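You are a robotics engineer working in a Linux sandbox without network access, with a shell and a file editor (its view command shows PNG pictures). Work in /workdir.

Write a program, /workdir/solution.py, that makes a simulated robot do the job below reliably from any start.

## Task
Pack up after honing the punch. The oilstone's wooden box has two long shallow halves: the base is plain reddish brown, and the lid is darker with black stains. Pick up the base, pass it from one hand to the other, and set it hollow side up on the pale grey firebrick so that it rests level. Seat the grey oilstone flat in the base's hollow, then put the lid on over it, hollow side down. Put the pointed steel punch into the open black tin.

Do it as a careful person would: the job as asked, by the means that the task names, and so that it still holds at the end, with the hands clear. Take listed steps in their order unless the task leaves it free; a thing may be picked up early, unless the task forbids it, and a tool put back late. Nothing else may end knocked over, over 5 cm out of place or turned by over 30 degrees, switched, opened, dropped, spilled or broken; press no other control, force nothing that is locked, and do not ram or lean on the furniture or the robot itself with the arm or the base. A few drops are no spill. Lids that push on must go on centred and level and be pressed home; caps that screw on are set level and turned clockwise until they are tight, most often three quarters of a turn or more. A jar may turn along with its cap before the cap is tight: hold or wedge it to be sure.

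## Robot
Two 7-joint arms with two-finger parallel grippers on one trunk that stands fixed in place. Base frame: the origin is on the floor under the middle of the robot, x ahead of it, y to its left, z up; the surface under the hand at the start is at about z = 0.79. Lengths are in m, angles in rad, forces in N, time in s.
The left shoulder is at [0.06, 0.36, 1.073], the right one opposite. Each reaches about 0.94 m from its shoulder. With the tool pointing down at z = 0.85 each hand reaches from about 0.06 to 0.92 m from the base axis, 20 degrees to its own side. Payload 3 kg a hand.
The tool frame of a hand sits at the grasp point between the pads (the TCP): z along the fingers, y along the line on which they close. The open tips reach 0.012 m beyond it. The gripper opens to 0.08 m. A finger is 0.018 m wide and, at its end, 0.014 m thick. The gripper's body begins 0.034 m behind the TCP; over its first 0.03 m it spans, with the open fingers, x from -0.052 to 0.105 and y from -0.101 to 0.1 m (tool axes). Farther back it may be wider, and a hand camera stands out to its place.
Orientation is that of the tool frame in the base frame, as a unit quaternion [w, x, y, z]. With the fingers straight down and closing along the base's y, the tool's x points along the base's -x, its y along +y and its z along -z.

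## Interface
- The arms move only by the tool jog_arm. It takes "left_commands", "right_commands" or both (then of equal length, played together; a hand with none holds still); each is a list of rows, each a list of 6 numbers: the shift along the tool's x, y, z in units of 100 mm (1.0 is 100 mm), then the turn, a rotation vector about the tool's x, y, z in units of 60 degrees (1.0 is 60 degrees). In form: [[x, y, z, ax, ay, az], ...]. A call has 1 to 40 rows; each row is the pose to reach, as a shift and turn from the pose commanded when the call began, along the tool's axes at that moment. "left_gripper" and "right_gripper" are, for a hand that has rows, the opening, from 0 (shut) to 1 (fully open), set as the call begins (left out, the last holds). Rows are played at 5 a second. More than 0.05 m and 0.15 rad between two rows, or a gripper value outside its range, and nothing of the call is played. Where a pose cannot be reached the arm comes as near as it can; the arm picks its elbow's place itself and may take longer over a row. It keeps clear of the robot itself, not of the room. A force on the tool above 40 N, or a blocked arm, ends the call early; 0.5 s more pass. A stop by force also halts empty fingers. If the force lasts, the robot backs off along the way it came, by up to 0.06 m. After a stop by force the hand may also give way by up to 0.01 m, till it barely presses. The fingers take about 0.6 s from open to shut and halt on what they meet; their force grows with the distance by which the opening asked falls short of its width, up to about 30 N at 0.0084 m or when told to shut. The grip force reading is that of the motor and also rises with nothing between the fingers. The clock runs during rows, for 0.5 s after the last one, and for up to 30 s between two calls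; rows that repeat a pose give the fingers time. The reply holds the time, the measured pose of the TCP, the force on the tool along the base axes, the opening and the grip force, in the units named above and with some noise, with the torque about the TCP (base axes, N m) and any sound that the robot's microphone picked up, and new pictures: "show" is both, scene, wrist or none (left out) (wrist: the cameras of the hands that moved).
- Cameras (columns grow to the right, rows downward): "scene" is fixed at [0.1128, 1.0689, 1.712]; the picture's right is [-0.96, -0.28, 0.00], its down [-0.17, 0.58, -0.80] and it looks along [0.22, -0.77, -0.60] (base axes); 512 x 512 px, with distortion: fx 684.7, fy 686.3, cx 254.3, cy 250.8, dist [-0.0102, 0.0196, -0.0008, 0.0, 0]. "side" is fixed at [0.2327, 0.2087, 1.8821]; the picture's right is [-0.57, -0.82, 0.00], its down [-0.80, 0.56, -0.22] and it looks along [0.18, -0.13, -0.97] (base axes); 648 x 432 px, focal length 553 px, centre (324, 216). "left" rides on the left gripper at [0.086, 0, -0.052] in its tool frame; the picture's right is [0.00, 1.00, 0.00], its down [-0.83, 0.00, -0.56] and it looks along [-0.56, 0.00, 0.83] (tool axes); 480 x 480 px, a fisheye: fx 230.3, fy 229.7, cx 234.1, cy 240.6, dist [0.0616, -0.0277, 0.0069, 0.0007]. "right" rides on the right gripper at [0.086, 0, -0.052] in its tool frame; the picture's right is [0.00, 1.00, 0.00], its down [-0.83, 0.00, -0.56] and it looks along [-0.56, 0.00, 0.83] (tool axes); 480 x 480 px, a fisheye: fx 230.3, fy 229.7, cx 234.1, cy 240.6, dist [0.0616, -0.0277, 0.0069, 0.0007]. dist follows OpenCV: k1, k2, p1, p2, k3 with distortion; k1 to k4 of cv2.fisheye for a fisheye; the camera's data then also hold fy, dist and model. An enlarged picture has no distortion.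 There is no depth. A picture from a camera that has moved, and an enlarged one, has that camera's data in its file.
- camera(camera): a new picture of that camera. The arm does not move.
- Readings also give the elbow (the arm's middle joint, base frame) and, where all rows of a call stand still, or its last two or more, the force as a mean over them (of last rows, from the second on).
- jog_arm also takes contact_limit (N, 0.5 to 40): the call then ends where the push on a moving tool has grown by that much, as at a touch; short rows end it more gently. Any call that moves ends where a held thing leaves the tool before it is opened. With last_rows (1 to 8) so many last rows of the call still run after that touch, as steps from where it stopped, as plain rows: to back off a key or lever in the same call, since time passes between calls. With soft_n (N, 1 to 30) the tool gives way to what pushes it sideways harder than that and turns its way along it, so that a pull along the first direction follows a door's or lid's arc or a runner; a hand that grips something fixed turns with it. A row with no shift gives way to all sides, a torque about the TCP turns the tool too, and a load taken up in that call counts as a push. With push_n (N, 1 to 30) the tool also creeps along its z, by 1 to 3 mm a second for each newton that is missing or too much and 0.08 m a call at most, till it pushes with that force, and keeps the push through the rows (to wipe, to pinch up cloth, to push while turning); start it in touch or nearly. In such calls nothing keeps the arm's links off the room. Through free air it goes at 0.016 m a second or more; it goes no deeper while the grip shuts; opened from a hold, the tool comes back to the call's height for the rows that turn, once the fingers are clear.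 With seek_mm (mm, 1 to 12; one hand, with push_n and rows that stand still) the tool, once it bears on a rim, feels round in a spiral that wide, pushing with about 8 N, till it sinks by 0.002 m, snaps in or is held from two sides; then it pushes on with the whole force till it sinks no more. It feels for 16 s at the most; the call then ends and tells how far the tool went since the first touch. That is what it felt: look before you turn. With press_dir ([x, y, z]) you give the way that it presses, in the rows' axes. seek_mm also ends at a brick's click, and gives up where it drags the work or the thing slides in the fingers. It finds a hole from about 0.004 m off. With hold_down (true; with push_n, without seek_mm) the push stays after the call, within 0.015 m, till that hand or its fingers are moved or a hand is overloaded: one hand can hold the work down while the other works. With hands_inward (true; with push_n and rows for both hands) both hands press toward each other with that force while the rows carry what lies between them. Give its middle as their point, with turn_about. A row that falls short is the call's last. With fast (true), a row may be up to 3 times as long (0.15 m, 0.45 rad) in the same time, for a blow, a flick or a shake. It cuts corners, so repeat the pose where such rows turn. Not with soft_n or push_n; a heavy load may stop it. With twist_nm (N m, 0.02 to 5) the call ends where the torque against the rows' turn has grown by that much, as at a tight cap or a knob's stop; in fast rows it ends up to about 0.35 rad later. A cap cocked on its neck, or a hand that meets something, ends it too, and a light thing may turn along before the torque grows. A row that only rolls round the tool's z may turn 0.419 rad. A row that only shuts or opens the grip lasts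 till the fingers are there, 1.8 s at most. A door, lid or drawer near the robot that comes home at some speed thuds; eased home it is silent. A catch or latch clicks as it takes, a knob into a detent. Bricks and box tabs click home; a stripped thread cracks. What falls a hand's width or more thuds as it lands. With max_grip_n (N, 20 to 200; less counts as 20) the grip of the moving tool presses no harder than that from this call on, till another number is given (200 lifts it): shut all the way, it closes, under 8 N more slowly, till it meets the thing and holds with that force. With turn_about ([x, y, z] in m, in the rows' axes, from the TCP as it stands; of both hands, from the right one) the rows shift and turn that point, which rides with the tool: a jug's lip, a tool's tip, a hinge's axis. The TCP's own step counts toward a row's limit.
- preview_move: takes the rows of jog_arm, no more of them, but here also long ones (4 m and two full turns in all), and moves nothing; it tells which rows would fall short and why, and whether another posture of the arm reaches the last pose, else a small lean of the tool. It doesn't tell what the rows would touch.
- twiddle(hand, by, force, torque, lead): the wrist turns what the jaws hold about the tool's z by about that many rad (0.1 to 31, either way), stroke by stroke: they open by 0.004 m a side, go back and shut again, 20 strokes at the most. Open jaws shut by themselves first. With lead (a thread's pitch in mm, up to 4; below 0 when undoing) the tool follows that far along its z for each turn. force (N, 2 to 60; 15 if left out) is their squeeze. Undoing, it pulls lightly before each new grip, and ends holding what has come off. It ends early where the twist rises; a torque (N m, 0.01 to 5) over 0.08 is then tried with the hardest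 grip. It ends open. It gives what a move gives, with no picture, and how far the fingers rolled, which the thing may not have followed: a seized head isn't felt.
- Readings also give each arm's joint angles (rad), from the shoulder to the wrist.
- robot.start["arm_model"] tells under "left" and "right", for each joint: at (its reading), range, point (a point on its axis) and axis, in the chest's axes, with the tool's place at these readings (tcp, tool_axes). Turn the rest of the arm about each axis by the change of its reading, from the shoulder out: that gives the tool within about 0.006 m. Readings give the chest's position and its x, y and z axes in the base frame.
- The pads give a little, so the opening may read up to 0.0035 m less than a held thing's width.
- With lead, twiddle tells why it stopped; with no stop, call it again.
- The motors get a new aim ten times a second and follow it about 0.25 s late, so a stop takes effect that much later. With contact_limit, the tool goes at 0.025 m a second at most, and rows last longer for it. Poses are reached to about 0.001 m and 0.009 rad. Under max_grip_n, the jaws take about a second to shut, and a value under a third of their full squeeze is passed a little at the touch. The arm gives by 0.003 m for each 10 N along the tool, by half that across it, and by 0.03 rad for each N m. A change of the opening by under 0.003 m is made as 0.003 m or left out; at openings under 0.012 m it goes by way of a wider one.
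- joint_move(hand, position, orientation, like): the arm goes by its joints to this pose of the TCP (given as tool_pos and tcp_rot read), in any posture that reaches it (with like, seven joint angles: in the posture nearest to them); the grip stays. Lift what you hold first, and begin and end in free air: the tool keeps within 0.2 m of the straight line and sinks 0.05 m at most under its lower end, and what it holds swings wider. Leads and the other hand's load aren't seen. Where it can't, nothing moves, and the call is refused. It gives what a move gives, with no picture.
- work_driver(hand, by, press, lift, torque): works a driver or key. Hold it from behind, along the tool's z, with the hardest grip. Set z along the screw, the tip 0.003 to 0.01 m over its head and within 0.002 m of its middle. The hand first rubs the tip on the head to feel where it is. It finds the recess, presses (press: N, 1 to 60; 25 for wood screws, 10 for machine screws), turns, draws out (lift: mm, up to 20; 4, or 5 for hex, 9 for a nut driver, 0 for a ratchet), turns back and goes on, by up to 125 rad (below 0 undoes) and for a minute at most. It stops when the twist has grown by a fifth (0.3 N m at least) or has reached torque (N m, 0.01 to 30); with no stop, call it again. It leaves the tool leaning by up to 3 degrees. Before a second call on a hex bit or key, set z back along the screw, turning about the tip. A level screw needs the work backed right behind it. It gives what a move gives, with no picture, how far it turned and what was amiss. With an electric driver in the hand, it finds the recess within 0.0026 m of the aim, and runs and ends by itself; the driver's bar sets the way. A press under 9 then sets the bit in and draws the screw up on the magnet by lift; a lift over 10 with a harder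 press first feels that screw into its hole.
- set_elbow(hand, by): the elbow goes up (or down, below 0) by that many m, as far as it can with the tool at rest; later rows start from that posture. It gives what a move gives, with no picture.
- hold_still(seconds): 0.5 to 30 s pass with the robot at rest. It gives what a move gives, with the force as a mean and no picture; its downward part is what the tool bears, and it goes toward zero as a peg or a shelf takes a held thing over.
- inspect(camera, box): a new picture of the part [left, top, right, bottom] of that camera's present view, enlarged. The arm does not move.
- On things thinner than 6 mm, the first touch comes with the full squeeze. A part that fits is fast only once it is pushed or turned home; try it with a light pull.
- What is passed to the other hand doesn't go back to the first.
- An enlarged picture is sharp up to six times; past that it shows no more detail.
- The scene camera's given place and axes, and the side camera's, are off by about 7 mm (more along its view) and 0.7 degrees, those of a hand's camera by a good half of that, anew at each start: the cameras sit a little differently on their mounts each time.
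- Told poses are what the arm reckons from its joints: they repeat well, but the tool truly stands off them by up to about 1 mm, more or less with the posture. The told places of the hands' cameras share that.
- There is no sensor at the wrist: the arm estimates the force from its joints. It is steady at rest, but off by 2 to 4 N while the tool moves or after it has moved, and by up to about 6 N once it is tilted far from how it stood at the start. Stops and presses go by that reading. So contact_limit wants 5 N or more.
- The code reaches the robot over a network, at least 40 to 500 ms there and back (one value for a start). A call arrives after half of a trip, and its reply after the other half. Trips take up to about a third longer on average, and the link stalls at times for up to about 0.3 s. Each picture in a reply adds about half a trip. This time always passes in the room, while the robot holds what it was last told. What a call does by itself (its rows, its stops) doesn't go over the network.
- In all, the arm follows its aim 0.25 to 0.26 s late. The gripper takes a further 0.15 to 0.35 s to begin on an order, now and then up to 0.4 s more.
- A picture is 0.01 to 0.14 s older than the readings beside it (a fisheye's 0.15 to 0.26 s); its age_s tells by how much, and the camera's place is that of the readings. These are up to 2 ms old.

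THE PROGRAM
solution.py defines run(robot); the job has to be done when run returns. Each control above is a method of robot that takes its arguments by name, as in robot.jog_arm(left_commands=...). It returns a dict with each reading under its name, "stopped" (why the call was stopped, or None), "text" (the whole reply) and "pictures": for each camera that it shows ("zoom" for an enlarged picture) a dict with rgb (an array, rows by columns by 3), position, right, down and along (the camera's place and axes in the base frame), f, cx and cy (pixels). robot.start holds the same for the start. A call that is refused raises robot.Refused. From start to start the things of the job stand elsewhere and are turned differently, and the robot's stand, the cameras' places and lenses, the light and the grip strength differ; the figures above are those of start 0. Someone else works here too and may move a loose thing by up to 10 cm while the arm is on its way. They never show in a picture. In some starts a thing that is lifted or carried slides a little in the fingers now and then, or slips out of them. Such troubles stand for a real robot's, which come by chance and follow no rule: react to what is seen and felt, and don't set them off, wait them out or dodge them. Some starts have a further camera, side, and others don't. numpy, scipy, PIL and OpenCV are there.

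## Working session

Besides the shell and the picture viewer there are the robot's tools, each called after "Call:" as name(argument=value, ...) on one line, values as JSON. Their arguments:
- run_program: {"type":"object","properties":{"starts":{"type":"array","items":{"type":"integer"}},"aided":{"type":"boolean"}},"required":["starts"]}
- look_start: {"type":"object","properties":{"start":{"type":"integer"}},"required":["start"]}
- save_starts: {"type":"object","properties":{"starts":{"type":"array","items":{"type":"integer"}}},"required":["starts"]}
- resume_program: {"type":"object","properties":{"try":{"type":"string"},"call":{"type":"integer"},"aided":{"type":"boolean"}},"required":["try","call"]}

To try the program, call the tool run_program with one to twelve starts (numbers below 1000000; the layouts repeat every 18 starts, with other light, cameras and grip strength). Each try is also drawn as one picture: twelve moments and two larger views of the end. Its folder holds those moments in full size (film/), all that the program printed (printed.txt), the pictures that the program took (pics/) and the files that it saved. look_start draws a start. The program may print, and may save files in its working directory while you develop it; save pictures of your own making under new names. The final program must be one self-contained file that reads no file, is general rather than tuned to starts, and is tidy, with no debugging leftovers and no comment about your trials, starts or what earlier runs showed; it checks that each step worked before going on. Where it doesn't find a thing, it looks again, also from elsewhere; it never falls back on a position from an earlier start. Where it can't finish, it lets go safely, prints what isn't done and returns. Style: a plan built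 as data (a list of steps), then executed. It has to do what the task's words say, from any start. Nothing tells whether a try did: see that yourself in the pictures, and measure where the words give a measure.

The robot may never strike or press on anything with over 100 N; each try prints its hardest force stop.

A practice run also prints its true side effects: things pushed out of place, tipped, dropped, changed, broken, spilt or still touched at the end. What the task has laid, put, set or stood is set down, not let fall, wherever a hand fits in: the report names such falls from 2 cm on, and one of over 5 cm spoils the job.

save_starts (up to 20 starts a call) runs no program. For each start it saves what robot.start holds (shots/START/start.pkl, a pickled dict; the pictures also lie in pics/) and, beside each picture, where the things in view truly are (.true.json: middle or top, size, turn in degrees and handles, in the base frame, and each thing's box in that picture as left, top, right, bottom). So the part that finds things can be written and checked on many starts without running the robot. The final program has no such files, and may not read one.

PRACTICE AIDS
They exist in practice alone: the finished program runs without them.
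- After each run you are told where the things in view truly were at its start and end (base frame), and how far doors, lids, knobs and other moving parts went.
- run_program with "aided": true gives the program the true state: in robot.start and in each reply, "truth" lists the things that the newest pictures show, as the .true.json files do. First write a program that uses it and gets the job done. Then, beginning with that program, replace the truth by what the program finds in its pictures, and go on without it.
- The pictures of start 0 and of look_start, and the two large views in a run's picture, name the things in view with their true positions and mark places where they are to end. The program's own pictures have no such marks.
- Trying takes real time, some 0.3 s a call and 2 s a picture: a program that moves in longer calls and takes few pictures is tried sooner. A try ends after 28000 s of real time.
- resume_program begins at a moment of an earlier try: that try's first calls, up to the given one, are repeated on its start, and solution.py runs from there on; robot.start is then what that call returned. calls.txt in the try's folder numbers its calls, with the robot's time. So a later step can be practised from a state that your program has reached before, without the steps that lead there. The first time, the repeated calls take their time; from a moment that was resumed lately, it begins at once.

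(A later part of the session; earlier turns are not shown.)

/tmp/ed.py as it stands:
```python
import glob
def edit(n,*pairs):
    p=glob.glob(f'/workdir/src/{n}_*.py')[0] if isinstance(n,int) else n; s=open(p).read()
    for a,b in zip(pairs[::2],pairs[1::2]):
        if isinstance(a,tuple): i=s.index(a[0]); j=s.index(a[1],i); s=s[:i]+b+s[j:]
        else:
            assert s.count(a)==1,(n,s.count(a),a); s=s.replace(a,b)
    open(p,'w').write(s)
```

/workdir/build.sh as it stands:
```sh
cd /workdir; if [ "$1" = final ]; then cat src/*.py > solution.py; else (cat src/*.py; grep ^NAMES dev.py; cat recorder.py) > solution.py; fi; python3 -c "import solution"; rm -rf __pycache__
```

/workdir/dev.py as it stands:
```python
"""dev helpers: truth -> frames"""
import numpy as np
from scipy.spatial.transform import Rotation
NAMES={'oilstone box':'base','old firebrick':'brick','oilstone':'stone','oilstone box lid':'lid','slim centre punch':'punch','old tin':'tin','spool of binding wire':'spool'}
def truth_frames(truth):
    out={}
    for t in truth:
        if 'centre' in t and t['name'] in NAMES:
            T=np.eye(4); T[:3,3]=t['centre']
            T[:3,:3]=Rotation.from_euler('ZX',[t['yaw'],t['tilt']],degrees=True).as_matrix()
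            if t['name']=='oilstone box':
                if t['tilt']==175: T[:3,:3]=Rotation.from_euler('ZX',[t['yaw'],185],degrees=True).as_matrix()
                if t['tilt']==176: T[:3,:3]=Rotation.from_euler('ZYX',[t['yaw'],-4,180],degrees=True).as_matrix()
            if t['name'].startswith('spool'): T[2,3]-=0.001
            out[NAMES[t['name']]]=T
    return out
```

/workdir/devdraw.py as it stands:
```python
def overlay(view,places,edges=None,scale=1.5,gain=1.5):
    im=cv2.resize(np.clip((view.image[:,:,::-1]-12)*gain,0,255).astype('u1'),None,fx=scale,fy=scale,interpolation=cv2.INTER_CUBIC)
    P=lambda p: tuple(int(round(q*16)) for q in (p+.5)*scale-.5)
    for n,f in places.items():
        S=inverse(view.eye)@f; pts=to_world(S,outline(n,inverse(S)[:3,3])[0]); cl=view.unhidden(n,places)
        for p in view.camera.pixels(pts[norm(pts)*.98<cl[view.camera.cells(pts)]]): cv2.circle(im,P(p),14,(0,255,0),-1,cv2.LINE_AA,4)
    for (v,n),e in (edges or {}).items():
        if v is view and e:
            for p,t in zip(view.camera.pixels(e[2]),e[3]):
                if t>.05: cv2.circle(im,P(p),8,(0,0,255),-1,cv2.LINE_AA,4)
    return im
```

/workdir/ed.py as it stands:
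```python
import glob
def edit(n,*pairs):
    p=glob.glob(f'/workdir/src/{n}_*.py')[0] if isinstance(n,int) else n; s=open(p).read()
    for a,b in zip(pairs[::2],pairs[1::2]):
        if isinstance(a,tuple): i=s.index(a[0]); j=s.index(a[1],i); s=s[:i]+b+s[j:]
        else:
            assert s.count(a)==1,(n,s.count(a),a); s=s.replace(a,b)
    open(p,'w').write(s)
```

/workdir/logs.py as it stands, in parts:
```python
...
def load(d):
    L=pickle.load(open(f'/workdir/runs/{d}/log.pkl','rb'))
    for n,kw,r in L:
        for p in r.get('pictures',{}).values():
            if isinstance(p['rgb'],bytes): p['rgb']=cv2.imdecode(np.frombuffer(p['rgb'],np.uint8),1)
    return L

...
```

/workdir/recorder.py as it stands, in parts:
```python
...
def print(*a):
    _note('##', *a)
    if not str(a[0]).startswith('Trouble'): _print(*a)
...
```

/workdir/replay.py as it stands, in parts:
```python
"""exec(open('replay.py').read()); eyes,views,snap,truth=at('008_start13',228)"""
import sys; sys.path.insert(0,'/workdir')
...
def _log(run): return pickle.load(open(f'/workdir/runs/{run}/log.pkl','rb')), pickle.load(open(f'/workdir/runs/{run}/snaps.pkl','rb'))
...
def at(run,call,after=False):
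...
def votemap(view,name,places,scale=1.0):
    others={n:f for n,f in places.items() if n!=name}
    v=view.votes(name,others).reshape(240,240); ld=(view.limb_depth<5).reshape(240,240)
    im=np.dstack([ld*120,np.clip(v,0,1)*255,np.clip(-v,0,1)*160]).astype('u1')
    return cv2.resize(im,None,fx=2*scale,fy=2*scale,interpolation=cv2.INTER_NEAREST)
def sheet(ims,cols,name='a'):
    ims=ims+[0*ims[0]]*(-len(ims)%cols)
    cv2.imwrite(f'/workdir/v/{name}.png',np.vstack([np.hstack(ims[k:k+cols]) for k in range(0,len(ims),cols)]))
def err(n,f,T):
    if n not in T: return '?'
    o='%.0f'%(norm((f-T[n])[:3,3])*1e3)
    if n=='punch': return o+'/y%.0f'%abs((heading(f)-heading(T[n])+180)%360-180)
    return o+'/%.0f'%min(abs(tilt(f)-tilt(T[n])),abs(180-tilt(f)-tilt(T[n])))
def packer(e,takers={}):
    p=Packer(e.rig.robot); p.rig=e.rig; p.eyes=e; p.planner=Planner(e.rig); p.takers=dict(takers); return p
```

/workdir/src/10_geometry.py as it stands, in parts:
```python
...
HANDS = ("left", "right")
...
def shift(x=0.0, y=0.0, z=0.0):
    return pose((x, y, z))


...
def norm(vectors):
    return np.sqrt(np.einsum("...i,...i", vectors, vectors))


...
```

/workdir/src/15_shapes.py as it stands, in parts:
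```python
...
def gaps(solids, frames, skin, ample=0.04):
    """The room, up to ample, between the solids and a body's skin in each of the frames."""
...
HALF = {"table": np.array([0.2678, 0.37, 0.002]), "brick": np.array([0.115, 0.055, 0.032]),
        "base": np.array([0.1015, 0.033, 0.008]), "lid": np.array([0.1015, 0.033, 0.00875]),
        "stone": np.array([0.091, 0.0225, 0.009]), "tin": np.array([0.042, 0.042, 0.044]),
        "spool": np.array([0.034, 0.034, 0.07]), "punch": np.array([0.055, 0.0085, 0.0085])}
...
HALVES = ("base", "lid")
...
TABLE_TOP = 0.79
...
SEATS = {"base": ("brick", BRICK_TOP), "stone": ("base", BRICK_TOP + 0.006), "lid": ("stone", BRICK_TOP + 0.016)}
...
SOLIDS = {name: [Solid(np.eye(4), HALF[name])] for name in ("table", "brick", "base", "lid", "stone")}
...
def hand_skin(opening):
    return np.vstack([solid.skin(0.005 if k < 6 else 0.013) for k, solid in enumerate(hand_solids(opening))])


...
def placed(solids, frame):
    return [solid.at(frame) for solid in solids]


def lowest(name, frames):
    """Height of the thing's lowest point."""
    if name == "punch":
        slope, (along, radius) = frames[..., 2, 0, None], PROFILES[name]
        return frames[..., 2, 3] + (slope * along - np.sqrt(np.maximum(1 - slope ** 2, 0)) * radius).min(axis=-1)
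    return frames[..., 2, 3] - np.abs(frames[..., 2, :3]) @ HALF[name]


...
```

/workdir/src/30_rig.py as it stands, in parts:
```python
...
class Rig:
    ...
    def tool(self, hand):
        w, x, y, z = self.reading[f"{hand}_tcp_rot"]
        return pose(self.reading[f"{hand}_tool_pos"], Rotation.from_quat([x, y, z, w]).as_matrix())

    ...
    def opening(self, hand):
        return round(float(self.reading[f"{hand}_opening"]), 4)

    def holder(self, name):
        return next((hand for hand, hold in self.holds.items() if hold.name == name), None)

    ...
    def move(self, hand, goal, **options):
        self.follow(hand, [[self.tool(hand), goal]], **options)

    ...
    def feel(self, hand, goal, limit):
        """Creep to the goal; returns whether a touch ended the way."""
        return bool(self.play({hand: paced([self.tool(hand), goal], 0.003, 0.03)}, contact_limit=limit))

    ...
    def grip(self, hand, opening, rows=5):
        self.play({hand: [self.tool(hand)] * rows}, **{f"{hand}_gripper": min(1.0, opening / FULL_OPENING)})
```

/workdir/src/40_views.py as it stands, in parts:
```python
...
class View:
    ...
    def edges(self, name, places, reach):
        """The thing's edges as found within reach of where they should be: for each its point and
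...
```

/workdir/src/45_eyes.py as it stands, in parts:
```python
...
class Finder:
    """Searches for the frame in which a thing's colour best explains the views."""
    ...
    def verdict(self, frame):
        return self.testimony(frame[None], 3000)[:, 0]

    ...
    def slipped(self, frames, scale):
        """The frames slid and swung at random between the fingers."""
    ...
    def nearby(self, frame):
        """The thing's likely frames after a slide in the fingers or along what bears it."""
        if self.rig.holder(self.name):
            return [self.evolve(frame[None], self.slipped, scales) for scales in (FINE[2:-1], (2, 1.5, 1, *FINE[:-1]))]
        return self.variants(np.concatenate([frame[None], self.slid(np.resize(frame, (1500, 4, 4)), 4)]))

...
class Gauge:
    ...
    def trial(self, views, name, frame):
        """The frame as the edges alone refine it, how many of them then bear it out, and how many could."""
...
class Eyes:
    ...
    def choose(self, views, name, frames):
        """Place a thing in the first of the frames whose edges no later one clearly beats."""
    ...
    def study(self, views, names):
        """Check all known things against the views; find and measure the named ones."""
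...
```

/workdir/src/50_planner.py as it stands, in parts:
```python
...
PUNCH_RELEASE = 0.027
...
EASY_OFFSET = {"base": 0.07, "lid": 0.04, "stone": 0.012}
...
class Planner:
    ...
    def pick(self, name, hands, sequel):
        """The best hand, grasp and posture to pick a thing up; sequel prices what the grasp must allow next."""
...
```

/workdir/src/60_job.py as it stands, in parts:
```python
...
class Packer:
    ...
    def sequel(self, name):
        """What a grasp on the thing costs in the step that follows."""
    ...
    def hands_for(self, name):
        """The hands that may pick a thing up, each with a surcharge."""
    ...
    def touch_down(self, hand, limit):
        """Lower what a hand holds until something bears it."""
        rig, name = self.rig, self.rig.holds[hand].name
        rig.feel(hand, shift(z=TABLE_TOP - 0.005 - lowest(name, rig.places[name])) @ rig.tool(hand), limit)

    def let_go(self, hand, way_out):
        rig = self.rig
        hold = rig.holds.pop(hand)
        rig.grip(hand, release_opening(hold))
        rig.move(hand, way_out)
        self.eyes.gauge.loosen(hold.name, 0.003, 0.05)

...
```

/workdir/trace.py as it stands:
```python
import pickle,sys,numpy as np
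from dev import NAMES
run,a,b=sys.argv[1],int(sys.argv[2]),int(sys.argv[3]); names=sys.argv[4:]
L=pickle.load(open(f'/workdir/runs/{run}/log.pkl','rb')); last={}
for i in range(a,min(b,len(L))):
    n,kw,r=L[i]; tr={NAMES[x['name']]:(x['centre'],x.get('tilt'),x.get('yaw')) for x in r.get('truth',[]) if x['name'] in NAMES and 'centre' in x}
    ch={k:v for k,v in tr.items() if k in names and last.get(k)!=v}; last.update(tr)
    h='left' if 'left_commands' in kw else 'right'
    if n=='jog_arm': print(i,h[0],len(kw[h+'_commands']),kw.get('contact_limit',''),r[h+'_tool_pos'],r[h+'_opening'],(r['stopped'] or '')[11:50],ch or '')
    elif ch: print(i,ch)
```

View /workdir/v/a.png

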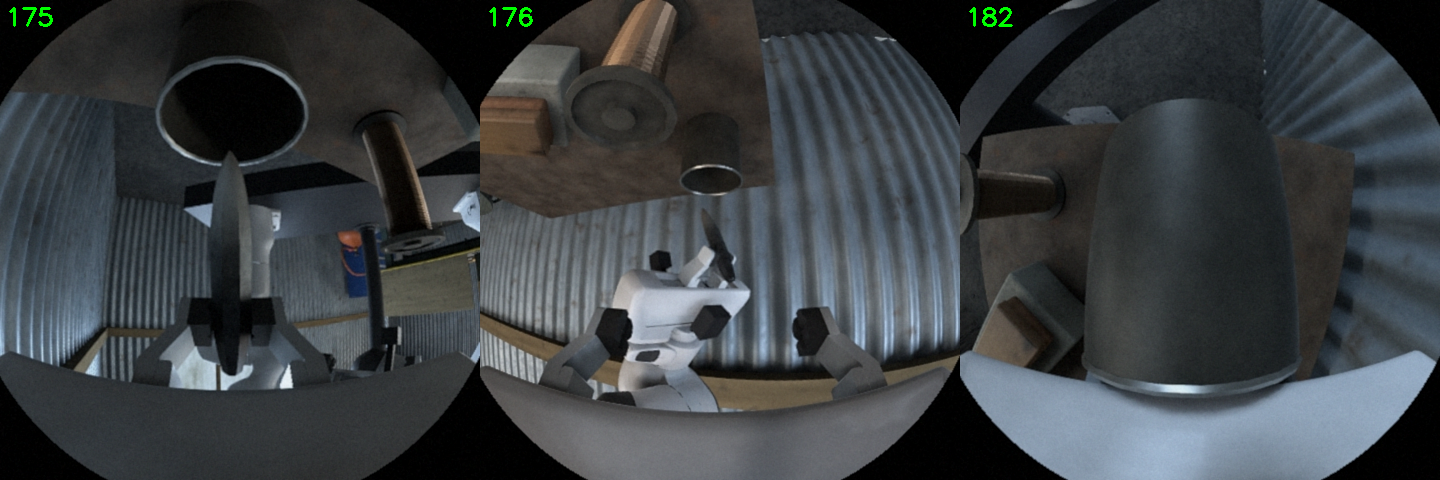

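```bash
cd /workdir; python trace.py 012_start141 0 484 base stone lid | grep -E "left the|force|block" | cut -c1-200; echo;  python trace.py 012_start110 60 125 base stone lid | grep "{" | cut -c1-220 | tail -22
```

```text
51 r 9 7 [0.6067, 0.0271, 0.868] 0.0659 row 9 (right hand): the force on the to {'base': ([0.606, 0.027, 0.862], 0, -131.0)}
80 r 9 7 [0.6047, 0.0353, 0.8892] 0.0451 row 6 (right hand): the force on the to {'stone': ([0.605, 0.034, 0.875], 3, 49.0)}
92 r 9 7 [0.608, 0.0379, 0.8897] 0.0451 row 6 (right hand): the force on the to {'stone': ([0.607, 0.036, 0.875], 3, 49.0)}
103 r 9 7 [0.6096, 0.0419, 0.8899] 0.0448 row 6 (right hand): the force on the to {'stone': ([0.609, 0.04, 0.875], 3, 48.0)}
116 r 9 7 [0.6081, 0.039, 0.8899] 0.0448 row 6 (right hand): the force on the to {'stone': ([0.607, 0.037, 0.875], 4, 49.0)}
155 r 9 7 [0.6022, 0.0316, 0.8843] 0.0448 row 8 (right hand): the force on the to {'stone': ([0.601, 0.031, 0.871], 1, 49.0)}
181 r 9 7 [0.5927, 0.0215, 0.8873] 0.0659 row 9 (right hand): the force on the to {'lid': ([0.601, 0.032, 0.879], 0, 48.0)}
205 l 15 5 [0.8682, 0.0168, 0.8714] 0.0174 row 13 (left hand): the force on the to 

61 r 3 14 [0.4595, 0.0241, 0.8848] 0.0655  {'base': ([0.451, 0.011, 0.876], 0, 57.0)}
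62 r 9 7 [0.46, 0.0239, 0.8711] 0.0655 row 9 (right hand): the force on the to {'base': ([0.452, 0.011, 0.862], 0, 57.0)}
63 {'base': ([0.451, 0.01, 0.862], 0, 57.0)}
64 r 5  [0.4599, 0.0239, 0.8712] 0.0795  {'base': ([0.452, 0.011, 0.862], 0, 58.0)}
76 r 8  [0.6515, -0.0534, 0.8734] 0.0448  {'stone': ([0.652, -0.054, 0.861], 0, -99.0)}
78 {'stone': ([0.652, -0.054, 0.86], 0, -99.0)}
79 r 19  [0.451, 0.0114, 0.9224] 0.0448  {'stone': ([0.451, 0.011, 0.907], 0, -123.0)}
83 r 3 14 [0.4518, 0.0119, 0.9044] 0.0448  {'stone': ([0.451, 0.011, 0.889], 1, -123.0)}
84 r 3 14 [0.4513, 0.011, 0.9046] 0.0448  {'stone': ([0.451, 0.01, 0.889], 1, -123.0)}
87 r 3 14 [0.4506, 0.0113, 0.8987] 0.0448  {'stone': ([0.451, 0.011, 0.883], 1, -122.0)}
88 r 3 14 [0.4505, 0.0112, 0.8986] 0.0448  {'stone': ([0.45, 0.011, 0.883], 1, -123.0)}
89 r 9 7 [0.4517, 0.0119, 0.8854] 0.0448 row 9 (right hand): the force on the to {'stone': ([0.452, 0.011, 0.87], 0, -123.0)}
103 r 8  [0.7225, -0.357, 0.8673] 0.0658  {'lid': ([0.723, -0.357, 0.86], 0, -9.0)}
106 r 32  [0.4518, 0.0113, 0.9282] 0.0658  {'lid': ([0.452, 0.011, 0.921], 0, -123.0)}
107 l 8  [0.4035, 0.1953, 1.1409] 0.0798  {'lid': ([0.452, 0.011, 0.921], 0, -122.0)}
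108 {'lid': ([0.452, 0.011, 0.921], 0, -123.0)}
109 {'lid': ([0.452, 0.011, 0.921], 0, -122.0)}
110 r 3 14 [0.4519, 0.0116, 0.9062] 0.0658  {'lid': ([0.452, 0.011, 0.899], 0, -123.0)}
113 r 3 14 [0.4515, 0.0118, 0.9008] 0.0658  {'lid': ([0.452, 0.012, 0.894], 1, -123.0)}
114 r 9 7 [0.4517, 0.0116, 0.886] 0.0658 row 9 (right hand): the force on the to {'lid': ([0.452, 0.011, 0.879], 0, -123.0)}
115 {'lid': ([0.451, 0.011, 0.879], 0, -123.0)}
116 r 5  [0.4516, 0.0114, 0.886] 0.0798  {'base': ([0.452, 0.01, 0.862], 0, 58.0), 'stone': ([0.455, 0.009, 0.87], 0, -122.0), 'lid': ([0.457, 0.008, 0.879], 0, -123.0)}
```

```bash
cd /workdir; python trace.py 012_start141 50 158 base stone | grep -E "\{" | cut -c1-150 | grep -E "base|row" ; python - <<'E'
import pickle,cv2,numpy as np
ims=[]
for run,cs in (('012_start141',range(76,82)),('012_start110',(115,))):
  L=pickle.load(open(f'/workdir/runs/{run}/log.pkl','rb'))
  for i in cs:
    n,kw,r=L[i]
    if n=='camera':
        im=cv2.imdecode(np.frombuffer(r['pictures'][kw['camera']]['rgb'],np.uint8),1)[:,:,::-1].copy(); cv2.putText(im,str(i),(5,25),0,.8,(0,255,0),2); ims.append(im)
cv2.imwrite('/workdir/v/a.png',np.hstack(ims))
for i in (113,114,116,117): print(L[i][2]['right_contact_force'],L[i][2]['right_torque'],L[i][2]['right_tcp_rot'])
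E
```

```text
50 r 3 14 [0.6063, 0.0271, 0.8816] 0.0659  {'base': ([0.606, 0.026, 0.876], 0, -131.0), 'stone': ([0.843, -0.145, 0.799], 0, 127.0)}
51 r 9 7 [0.6067, 0.0271, 0.868] 0.0659 row 9 (right hand): the force on the to {'base': ([0.606, 0.027, 0.862], 0, -131.0)}
53 r 5  [0.6068, 0.0271, 0.8679] 0.0795  {'base': ([0.601, 0.031, 0.862], 0, -131.0)}
80 r 9 7 [0.6047, 0.0353, 0.8892] 0.0451 row 6 (right hand): the force on the to {'stone': ([0.605, 0.034, 0.875], 3, 49.0)}
92 r 9 7 [0.608, 0.0379, 0.8897] 0.0451 row 6 (right hand): the force on the to {'stone': ([0.607, 0.036, 0.875], 3, 49.0)}
103 r 9 7 [0.6096, 0.0419, 0.8899] 0.0448 row 6 (right hand): the force on the to {'stone': ([0.609, 0.04, 0.875], 3, 48.0)}
116 r 9 7 [0.6081, 0.039, 0.8899] 0.0448 row 6 (right hand): the force on the to {'stone': ([0.607, 0.037, 0.875], 4, 49.0)}
155 r 9 7 [0.6022, 0.0316, 0.8843] 0.0448 row 8 (right hand): the force on the to {'stone': ([0.601, 0.031, 0.871], 1, 49.0)}
[0.0, -2.2, -1.6] [0.1, 0.1, 0.24] [0.005, -0.481, 0.877, 0.004]
[0.5, -1.1, -0.3] [0.0, 0.24, 0.17] [0.003, -0.48, 0.877, 0.004]
[0.5, -1.2, -0.4] [-0.02, 0.2, 0.21] [0.006, -0.48, 0.877, 0.006]
[1.6, -2.0, -0.9] [0.11, 0.34, -0.07] [0.005, -0.481, 0.877, 0.004]
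```

View /workdir/v/a.png

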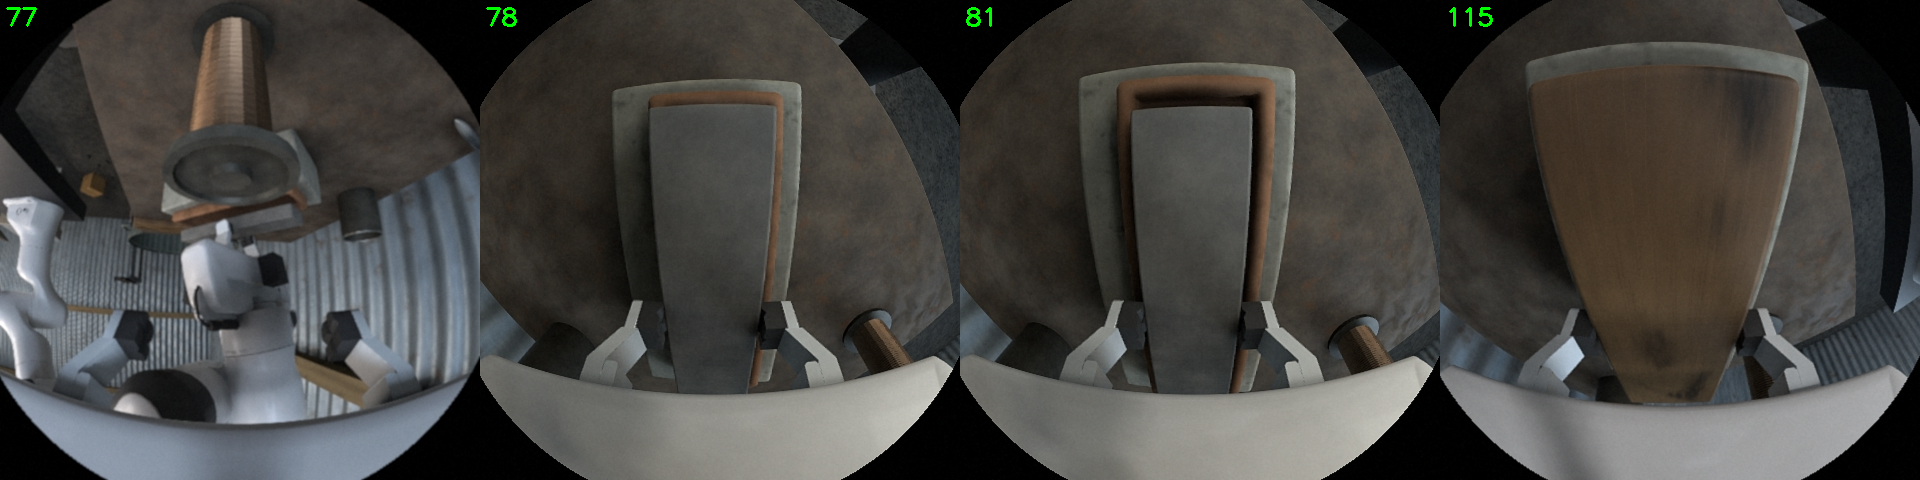

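```bash
cd /workdir; sh build.sh; cp solution.py /tmp/sol012.py; cat > rerun.py <<'E'
"""rerun.py SOLUTION RUN [N]: feed a logged run's replies to a dev build, to rebuild notes.txt and snaps.pkl"""
import sys,os,pickle,cv2,numpy as np,shutil,tempfile
sol,run=sys.argv[1:3]; L=pickle.load(open(f'/workdir/runs/{run}/log.pkl','rb'))[:int(sys.argv[3]) if len(sys.argv)>3 else None]
def dec(r):
    for p in r.get('pictures',{}).values():
        if isinstance(p['rgb'],bytes): p['rgb']=cv2.imdecode(np.frombuffer(p['rgb'],np.uint8),1)
    return r
class R:
    class Refused(Exception): pass
    start=dec(L[0][2]); k=0
    def __getattr__(s,n):
        def f(**kw):
            R.k+=1; assert L[R.k][0]==n and set(kw)==set(L[R.k][1]),(R.k,n); return dec(L[R.k][2])
        return f
g={'__name__':'x'}; import types; m=types.ModuleType('x'); sys.modules['x']=m; exec(open(sol).read(),m.__dict__)
os.chdir(tempfile.mkdtemp()); m.run(R())
for f in ('notes.txt','snaps.pkl'): shutil.copy(f,f'/workdir/runs/{run}/'+f)
os.remove('log.pkl')
E
export OMP_NUM_THREADS=1; (python rerun.py /tmp/sol012.py 012_start141 | tail -3 & python rerun.py /tmp/sol012.py 012_start129 | tail -3; wait); awk '$1>=50 && $1<=158' runs/012_start141/notes.txt | cut -c1-150; grep -E "##|STOP|PICK" runs/012_start129/notes.txt
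```

```text
All steps are done.
real 100 cpu 99
All steps are done.
real 111 cpu 109
 51 feel True [-0.2  0.1  5.5] [-0.8, 0.2, 1.5]
 52 see r 0.2s base* d0.4/0.2 e[1.  0.4 0.8] t0:0 f97
 56 see lr 1.1s base d6.9/0.3 e[0.7 0.7 0.1] t0:0 f90
 56 PICK stone 1s right [ 0. 12. -6.  0.  0.  0.]
 59 see r 0.2s stone d1.4/0.0 e[-0.4  0.8 -0. ] t0:0 f99
 63 see r 0.2s stone d0.3/0.0 e[-0.7  0.9 -0. ] t0:0 f99
 64 feel False [-0.  -0.2  0.4] [-0.5, 0.5, -0.5]
 65 see r 0.2s stone d0.1/0.0 e[-0.7  1.   0. ] t0:0 f98
 69 see lr 1.1s stone* d1.8/3.4 e[-0.5  1.8  1.9] t3:0 f82
 73 see lr 1.2s base d0.1/0.1 e[0.6 0.5 0.1] t0:0 f90; stone* d5.5/0.8 e[-1.6 -2.6 -0.5] t1:3 f76
 78 see lr 1.8s base d0.6/0.0 e[0.5 1.  0. ] t0:0 f74; stone* d1.0/1.4 e[-3.1 -2.1 -0.3] t2:3 f87
 80 feel True [ 0.2 -0.2 10.6] [-0.2, 0.1, -3.4]
 81 see r 0.3s base d0.3/0.1 e[0.4 0.7 0.1] t0:0 f96; stone* d1.5/1.9 e[-3.9 -3.2 -1.2] t2:3 f96
 84 see lr 1.8s base d0.2/0.1 e[0.3 0.9 0. ] t0:0 f78; stone* d1.6/0.9 e[-4.4 -4.2  0.2] t3:3 f87
 88 see lr 1.0s base d0.3/0.0 e[0.6 1.  0. ] t0:0 f71; stone* d0.6/0.3 e[-5.  -5.3 -0.2] t0:1 f89
 92 feel True [ 0.6 -0.7 11. ] [-0.5, -0.6, -2.8]
 93 see r 0.3s base d0.2/0.0 e[0.5 0.9 0.1] t0:0 f94; stone* d1.0/1.9 e[-4.4 -4.6 -1. ] t2:3 f91
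 96 see lr 1.9s base d0.4/0.1 e[0.4 1.2 0. ] t0:0 f70; stone* d0.8/1.2 e[-5.  -5.4 -0.3] t3:3 f88
101 see lr 1.9s base d0.3/0.0 e[0.6 1.4 0. ] t0:0 f67; stone* d0.2/0.3 e[-5.3 -5.6  0.4] t0:0 f87
103 feel True [-0.   0.4 11.5] [-1.8, -0.3, -3.7]
104 see r 0.3s base d0.4/0.0 e[0.5 1.  0.1] t0:0 f97; stone* d1.3/2.2 e[-6.  -5.8 -0.8] t2:3 f94
107 see lr 1.8s base d0.1/0.0 e[0.5 1.1 0. ] t0:0 f70; stone* d0.9/1.3 e[-6.6 -6.8 -0.6] t3:3 f83
112 see lr 1.1s base d0.2/0.1 e[0.7 1.1 0. ] t0:0 f68; stone* d0.4/0.3 e[-5.5 -5.7 -0.1] t0:1 f89
116 feel True [ 0.2 -0.2 11.3] [-1.3, -0.3, -2.6]
117 see r 0.3s base d0.1/0.0 e[0.9 1.1 0.1] t0:0 f98; stone* d2.6/1.5 e[-7.9 -8.4 -1. ] t1:4 f95
121 see lr 0.9s base d0.0/0.0 e[0.9 1.1 0.1] t0:0 f98; stone d12.6/1.9 e[ 0.5  1.  -0.8] t3:3 f93
121 ## Trouble with 'seat the oilstone in the base': it does not look done.
131 see lrlr 5.8s brick d0.3/0.0 e[-0.1  0.5 -0. ] f85; base d0.1/0.0 e[0.8 1.  0.1] t0:0 f98; lid d0.3/0.1 e[-0.   0.3 -0.3] t0:0 f85; stone d0.9/0.1
131 PICK stone 1s right [ 0. 12.  0.  0.  0.  0.]
134 see r 0.1s stone d0.7/0.4 e[ 0.3  0.8 -0.7] t3:3 f99
138 see r 0.2s stone d0.1/0.1 e[ 0.3  0.8 -0.7] t3:3 f100
139 feel False [ 0.4 -0.3 -0.5] [-0.1, -0.3, -0.4]
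140 see r 0.2s stone d0.2/0.1 e[ 0.4  0.7 -0.7] t3:3 f100
144 see lr 1.1s stone* d1.4/0.3 e[0.9 1.5 1.2] t3:3 f78
148 see lr 1.3s base d0.5/0.0 e[1.4 1.  0.1] t0:0 f91; stone* d1.9/0.5 e[ 1.3  0.7 -1. ] t1:1 f76
151 see lr 2.0s base d0.3/0.1 e[1.1 0.9 0.1] t0:0 f86; stone* d0.4/0.1 e[ 0.7  1.6 -0.5] t0:1 f88
155 feel True [ 0.2 -0.1  6.7] [-0.3, -1.0, -4.6]
156 see r 0.3s base d0.1/0.0 e[1.1 1.  0.1] t0:0 f97; stone* d0.2/0.2 e[ 1.2  0.6 -0.1] t0:1 f99
 11 PICK base 4s left [ 0.103 57.763 -1.215  0.002  9.    -0.   ]
 21 ## Trouble with 'pick up the base': the left hand missed the base.
 30 PICK base 1s left [ 0.103 34.     0.     0.     0.     0.   ]
 72 PICK stone 1s right [ 0. 24.  0.  0.  0.  0.]
103 PICK lid 1s right [0. 0. 0. 0. 0. 0.]
107 PICK lid 1s right [0. 0. 0. 0. 0. 0.]
110 PICK lid 1s right [0. 0. 0. 0. 0. 0.]
137 PICK punch 9s left [ 0.022 25.     0.     0.     0.     0.   ]
161 ## All steps are done.
```

```bash
cd /workdir; cat > /tmp/a.py <<'E'
exec(open('replay.py').read())
ims=[]
for c in (69,73,81):
    e,vs,s,T=at('012_start141',c,False)
    f=Finder(e.rig,vs,'stone'); fr=e.rig.places['stone']
    for x in [fr,*f.nearby(fr)]: 
        t=e.gauge.trial(vs,'stone',x); print(c,err('stone',x,T),f.verdict(x),err('stone',t[0],T),np.round(t[1:]))
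    e,vs,s,T=at('012_start141',c,True)
    for v in vs[-1:] if c!=73 else vs:
        ed={(v,'stone'):v.edges('stone',e.rig.places,.0015)}
        ims.append(overlay(v,{'stone':e.rig.places['stone']},ed,2,1.3)[60:660,260:700])
sheet(ims,4)
E
python /tmp/a.py
```

```text
69 2/0 [23681.581 26627.959 29704.545] 3/3 [72. 88.]
69 3/1 [23987.402 25901.094 29099.83 ] 3/3 [71. 88.]
69 5/4 [23879.947 25979.244 30107.679] 3/3 [70. 88.]
73 3/3 [26673.964 28331.8   32306.286] 3/2 [72. 95.]
73 2/2 [26739.627 28092.67  31722.283] 3/2 [70. 96.]
73 2/2 [26932.706 28216.951 31876.953] 3/2 [72. 95.]
81 4/3 [24638.84  27739.307 30714.734] 5/0 [46. 48.]
81 5/3 [25586.198 26264.894 30467.873] 2/2 [44. 46.]
81 4/4 [25497.391 26246.757 30727.43 ] 2/2 [44. 46.]
```

View /workdir/v/a.png

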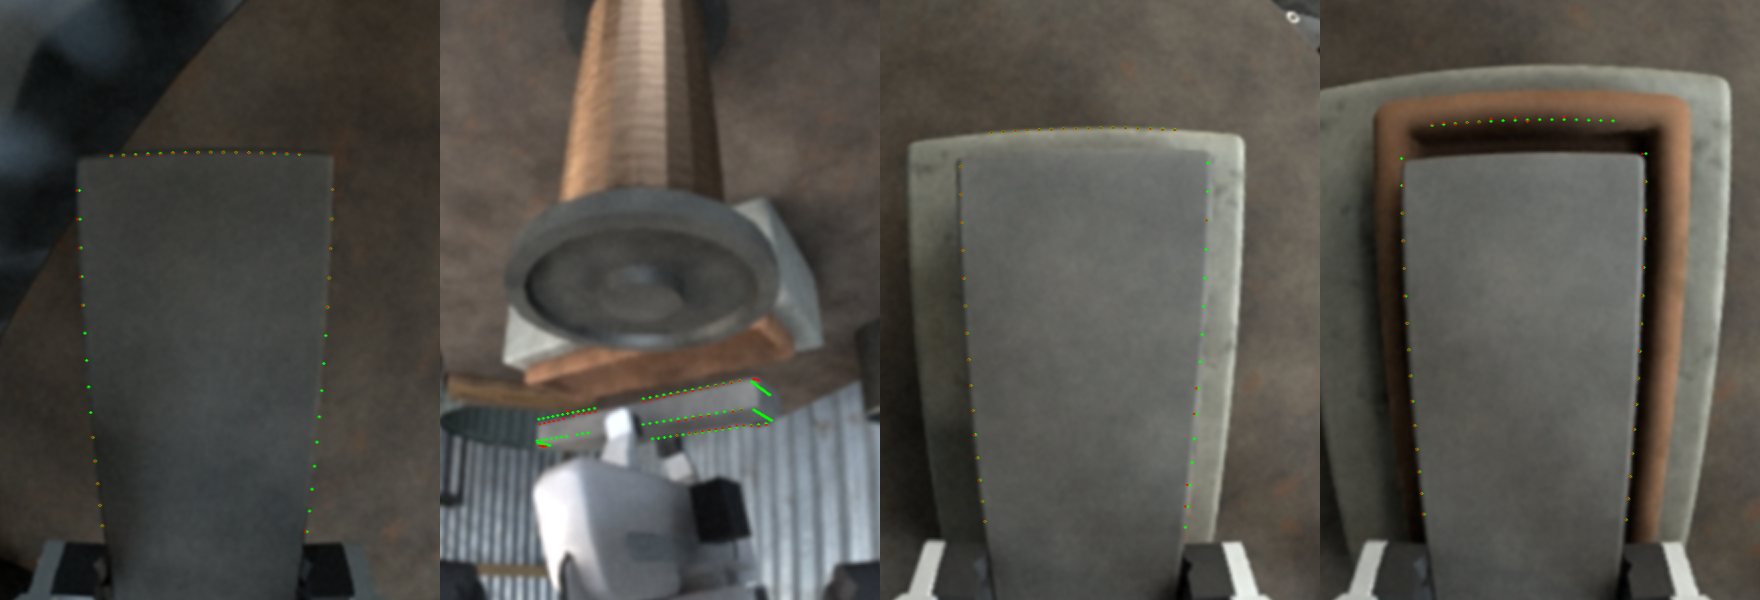

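```bash
cd /workdir; cat > held.py <<'E'
"""held.py RUN...: sequential replay of the in-hand estimates"""
exec(open('replay.py').read())
tot=[]
for run in sys.argv[1:]:
    L,S=_log(run); out=[]; prev=None
    for s in S:
        if not s['holds']: prev=None
        if not s['holds'] or len(s['names'])>3: continue
        e,vs,s,T=at(run,s['i'][-1]); h,o=next(iter(e.rig.holds.items())); n=o.name
        if prev and prev.rig.holder(n)==h:
            o.frame=prev.rig.holds[h].frame; e.rig.places.update(prev.rig.places); e.rig.places[n]=e.rig.tool(h)@o.frame; e.gauge.spread=prev.gauge.spread; e.certainty=prev.certainty
            for k in HANDS: e.cameras[k].mount=prev.cameras[k].mount
        e.study(vs,s['names']); prev=e
        if n not in T: continue
        f=e.rig.places[n]; d=norm((f-T[n])[:3,3])*1e3; d0=norm((s['after'][n]-T[n])[:3,3])*1e3
        tot.append((d0,d,e.fits.get(n,0) if n=='stone' else np.nan))
        if d>2.8: out.append('%d%s %.1f>%.1f f%.0f'%(s['i'][-1],n[0],d0,d,100*e.fits.get(n,0)))
    print(run,'; '.join(out))
tot=np.array(tot); print(len(tot),np.nanmedian(tot,axis=0),np.nanmean(np.minimum(tot,5),axis=0))
E
cat > held.sh <<'E'
export OMP_NUM_THREADS=1; (python held.py 011_start111 011_start112 011_start115 011_start117 012_start141 > /tmp/o1 2>&1 &  python held.py 011_start119 011_start120 011_start123 011_start125 012_start129 > /tmp/o2 2>&1; wait); cat /tmp/o1 /tmp/o2
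E
python - <<'E'
from ed import edit
edit(40,'''        if name in HALVES:
            votes =''','''        if name in SEATS:
            votes =''','''            contrast *= np.where(skyline[keep, None], np.clip(1 + inside, 0.4, 1) * np.clip(1 - outside, 0.08, 1), 1)
''','''            trust = np.clip(1 + inside, 0.4 if name in HALVES else 0.1, 1) * np.clip(1 - outside, 0.08, 1)
            contrast *= np.where(skyline[keep, None], trust, 1)
''')
E
sh held.sh
```

```text
011_start111 
011_start112 
011_start115 125p 4.0>3.6 f70
011_start117 
012_start141 
103 [1.101 1.092 0.88 ] [1.623 1.183 0.873]
011_start119 125p 3.5>4.0 f72
011_start120 
011_start123 
011_start125 
012_start129 
108 [0.975 0.935 0.874] [1.102 1.023 0.881]
```

```bash
cd /workdir; cp -r src /tmp/src_b; python - <<'E'
from ed import edit
edit(45,'''((0.003, 0.05) if rig.holder(name)''','''((0.0015, 0.025) if rig.holder(name)''')
edit(40,'''        leeway = np.clip(reach * camera.focal[0] / norm(spots), 1.0, 12.0)[:, None]
''','''        leeway = np.clip(reach * camera.focal[0] / np.maximum(norm(spots), 0.11), 1.0, 12.0)[:, None]
''')
E
sh held.sh
```

```text
011_start111 26b 33.9>2.9 f89
011_start112 
011_start115 47b 0.9>2.9 f85; 97l 0.3>5.3 f40; 125p 4.0>3.5 f69
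011_start117 
012_start141 
103 [1.101 1.042 0.88 ] [1.623 1.234 0.874]
011_start119 125p 3.5>3.9 f73
011_start120 
011_start123 
011_start125 
012_start129 
108 [0.975 0.93  0.872] [1.102 0.996 0.884]
```

```bash
cd /workdir; awk '$1>=90 && $1<=102' runs/011_start115/notes.txt | cut -c1-150; cat > /tmp/a.py <<'E'
exec(open('replay.py').read())
e,vs,s,T=at('011_start115',97,False)
f=Finder(e.rig,vs,'lid'); fr=e.rig.places['lid']
for x in [fr,*f.nearby(fr)]: 
    t=e.gauge.trial(vs,'lid',x); print(err('lid',x,T),f.verdict(x),err('lid',t[0],T),np.round(t[1:]))
sheet([overlay(v,{'lid':x},None,.8) for v in vs]+[votemap(v,'lid',e.rig.places,.8) for v in vs],4)
E
python /tmp/a.py
```

```text
 93 see lr 0.5s lid* d0.1/0.2 e[-0.6 -1.2 -0.2] t0:0 f90
 97 see lr 1.5s lid* d5.7/4.1 e[-0.1 -0.2  0.2] t4:4 f94
102 see lr 0.5s lid* d0.1/0.0 e[ 0.3  0.3 -0.3] t0:0 f90
6/4 [15242.143 70815.313 72441.826] 5/3 [ 50. 131.]
2/2 [15617.066 64521.787 66028.875] 0/0 [136. 145.]
4/3 [17568.003 65363.271 66974.832] 0/0 [136. 145.]
```

View /workdir/v/a.png

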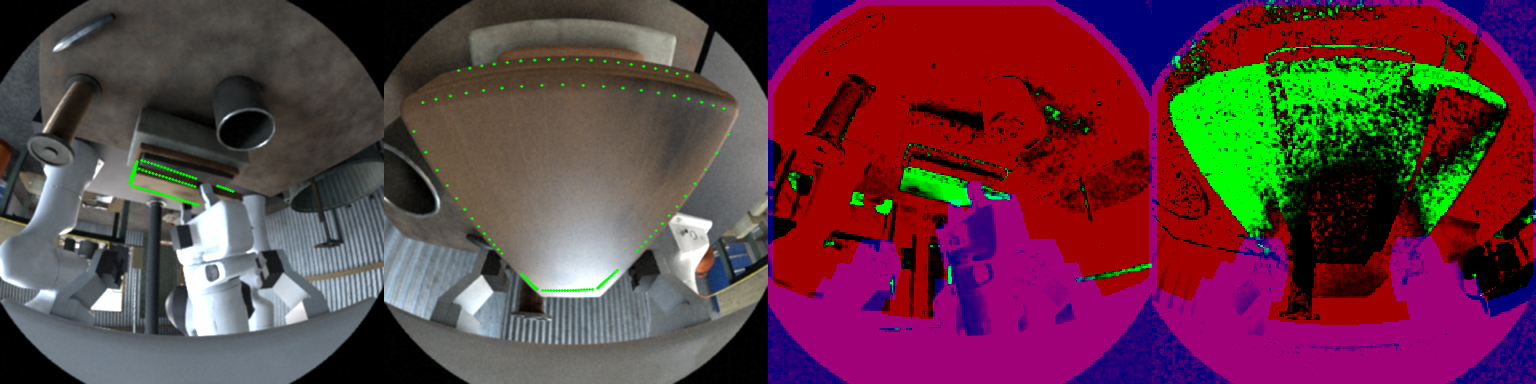

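```bash
cd /workdir; cp /tmp/src_b/* src/; python - <<'E'
from ed import edit
edit(45,'''            self.choose(views, name, [frame, *finder.nearby(frame)])
''','''            self.choose(views, name, [frame, *finder.nearby(frame)])
        if name in SEATS and rig.holder(name) and self.fits[name] < 0.6:
            self.choose(views, name, [rig.places[name], *finder.slipped(np.resize(frame, (12, 4, 4)), 0.5)])
''')
edit(50,'PUNCH_RELEASE = 0.027','PUNCH_RELEASE = 0.026')
edit(60,'''        self.touch_down(hand, 5)
        self.let_go(hand, shift(z=0.07) @ rig.tool(hand))
        del rig.places[name]
''','''        gap = lowest(name, rig.places[name]) - TABLE_TOP
        rig.feel(hand, shift(z=-max(0.012, gap - 0.013)) @ rig.tool(hand), 5)
        self.let_go_in_tin(hand)
''','''        self.touch_down(hand, 7)
''','''        name = rig.holds[hand].name
        rig.feel(hand, shift(z=TABLE_TOP - 0.005 - lowest(name, rig.places[name])) @ rig.tool(hand), 7)
''',('''    def touch_down(''','''    def let_go('''),'',
'''    def peer_into_tin(self, hand):
''','''    def let_go_in_tin(self, hand):
        """Fingers that are spread against the tin's wall would lift it, so they ease shut again before they rise."""
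        rig = self.rig
        del rig.places[rig.holds.pop(hand).name]
        for _ in range(4):
            rig.grip(hand, PUNCH_RELEASE)
            reached = rig.opening(hand)
            rig.grip(hand, reached - 0.0035)
            if reached > PUNCH_RELEASE - 0.0015:
                break
            rig.move(hand, shift(z=0.004) @ rig.tool(hand))
        rig.move(hand, shift(z=0.07) @ rig.tool(hand))

    def peer_into_tin(self, hand):
''')
E
grep -n "def let_go" -B4 -A6 src/60_job.py | head -30; cat ed.py; sh held.sh
```

```text
154-        squaring, _ = Rotation.align_vectors([held[:3, 0] * [1, 0, 1]], [held[:3, 0]])
155-        held = pose(held[:3, 3] * [1, 0, 1], squaring.as_matrix() @ held[:3, :3])
156-        rig.holds[hand] = Hold(name, held, rig.opening(hand), held[:3, :3] @ grasp.side[:3, 1])
157-
158:    def let_go(self, hand, way_out):
159-        rig = self.rig
160-        hold = rig.holds.pop(hand)
161-        rig.grip(hand, release_opening(hold))
162-        rig.move(hand, way_out)
163-        self.eyes.gauge.loosen(hold.name, 0.003, 0.05)
164-
--
252-            self.clear_hands()
253-            self.eyes.find(self.tour(), name, 0.65)
254-            self.stowed = name not in rig.places
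255-
256:    def let_go_in_tin(self, hand):
257-        """Fingers that are spread against the tin's wall would lift it, so they ease shut again before they rise."""
258-        rig = self.rig
259-        del rig.places[rig.holds.pop(hand).name]
260-        for _ in range(4):
261-            rig.grip(hand, PUNCH_RELEASE)
262-            reached = rig.opening(hand)
import glob
def edit(n,*pairs):
    p=glob.glob(f'/workdir/src/{n}_*.py')[0] if isinstance(n,int) else n; s=open(p).read()
    for a,b in zip(pairs[::2],pairs[1::2]):
        if isinstance(a,tuple): i=s.index(a[0]); j=s.index(a[1],i); s=s[:i]+b+s[j:]
        else:
            assert s.count(a)==1,(n,s.count(a),a); s=s.replace(a,b)
    open(p,'w').write(s)
011_start111 
011_start112 
011_start115 125p 4.0>3.6 f70
011_start117 
012_start141 
103 [1.101 1.092 0.88 ] [1.623 1.183 0.873]
011_start119 125p 3.5>4.0 f72
011_start120 
011_start123 
011_start125 
012_start129 
108 [0.975 0.935 0.874] [1.102 1.023 0.881]
```

```bash
cd /workdir; cat > /tmp/a.py <<'E'
exec(open('replay.py').read())
for run in ('011_start111','012_start129','011_start117'):
    e,vs,s,T=at(run,11,True); p=packer(e)
    h,g,q=p.planner.pick('base',p.hands_for('base'),p.sequel('base'))
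    tool=(e.rig.places['base']@g.frame)[None]
    print(run,h,g.style,g.side[0,0],round(g.cost,1),{n:round(1e3*gaps(placed(SOLIDS[n],e.rig.places[n]),tool,hand_skin(g.opening))[0],1) for n in ('brick','tin','spool','table')},p.sequel('base')(h,g))
E
python /tmp/a.py; python - <<'E'
from ed import edit
edit(50,'''            self.cost = (offset / EASY_OFFSET[name]) ** 2 + (lean / 40) ** 2 + abs(roll) / 10
''','''            overhang = max(0, offset + self.width / 2 * abs(np.sin(np.radians(yaw))) - HALF[name][0])
            self.cost = (offset / EASY_OFFSET[name]) ** 2 + (lean / 40) ** 2 + abs(roll) / 10 + overhang / 0.001
''')
E
python /tmp/a.py
```

```text
011_start111 left [ 0.103 52.452 -8.505 -0.001  9.    -0.   ] 1.0 6.6 {'brick': np.float64(40.0), 'tin': np.float64(10.3), 'spool': np.float64(40.0), 'table': np.float64(2.3)} 0.2048759510637798
012_start129 left [ 0.103 57.763 -1.215  0.002  9.    -0.   ] 1.0 6.6 {'brick': np.float64(40.0), 'tin': np.float64(11.1), 'spool': np.float64(40.0), 'table': np.float64(3.3)} 0.20476076253415312
011_start117 left [ 0.103 24.     0.     0.     0.     0.   ] 1.0 2.5 {'brick': np.float64(8.8), 'tin': np.float64(40.0), 'spool': np.float64(15.6), 'table': np.float64(17.3)} 0.5996370171526146
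011_start111 left [-0.095  4.311  0.026  0.002  0.727 -0.003] -1.0 2.9 {'brick': np.float64(40.0), 'tin': np.float64(1.5), 'spool': np.float64(18.9), 'table': np.float64(3.4)} 0.2048759510637798
012_start129 left [-0.088 -3.348  1.167 -0.001  1.922 -0.002] -1.0 2.6 {'brick': np.float64(40.0), 'tin': np.float64(1.6), 'spool': np.float64(24.5), 'table': np.float64(3.1)} 0.20476076253415312
011_start117 left [ 0.103 24.     0.     0.     0.     0.   ] 1.0 4.0 {'brick': np.float64(8.8), 'tin': np.float64(40.0), 'spool': np.float64(15.6), 'table': np.float64(17.3)} 0.5996370171526146
```

```bash
cd /workdir; sh build.sh
```

```text
(no output)
```

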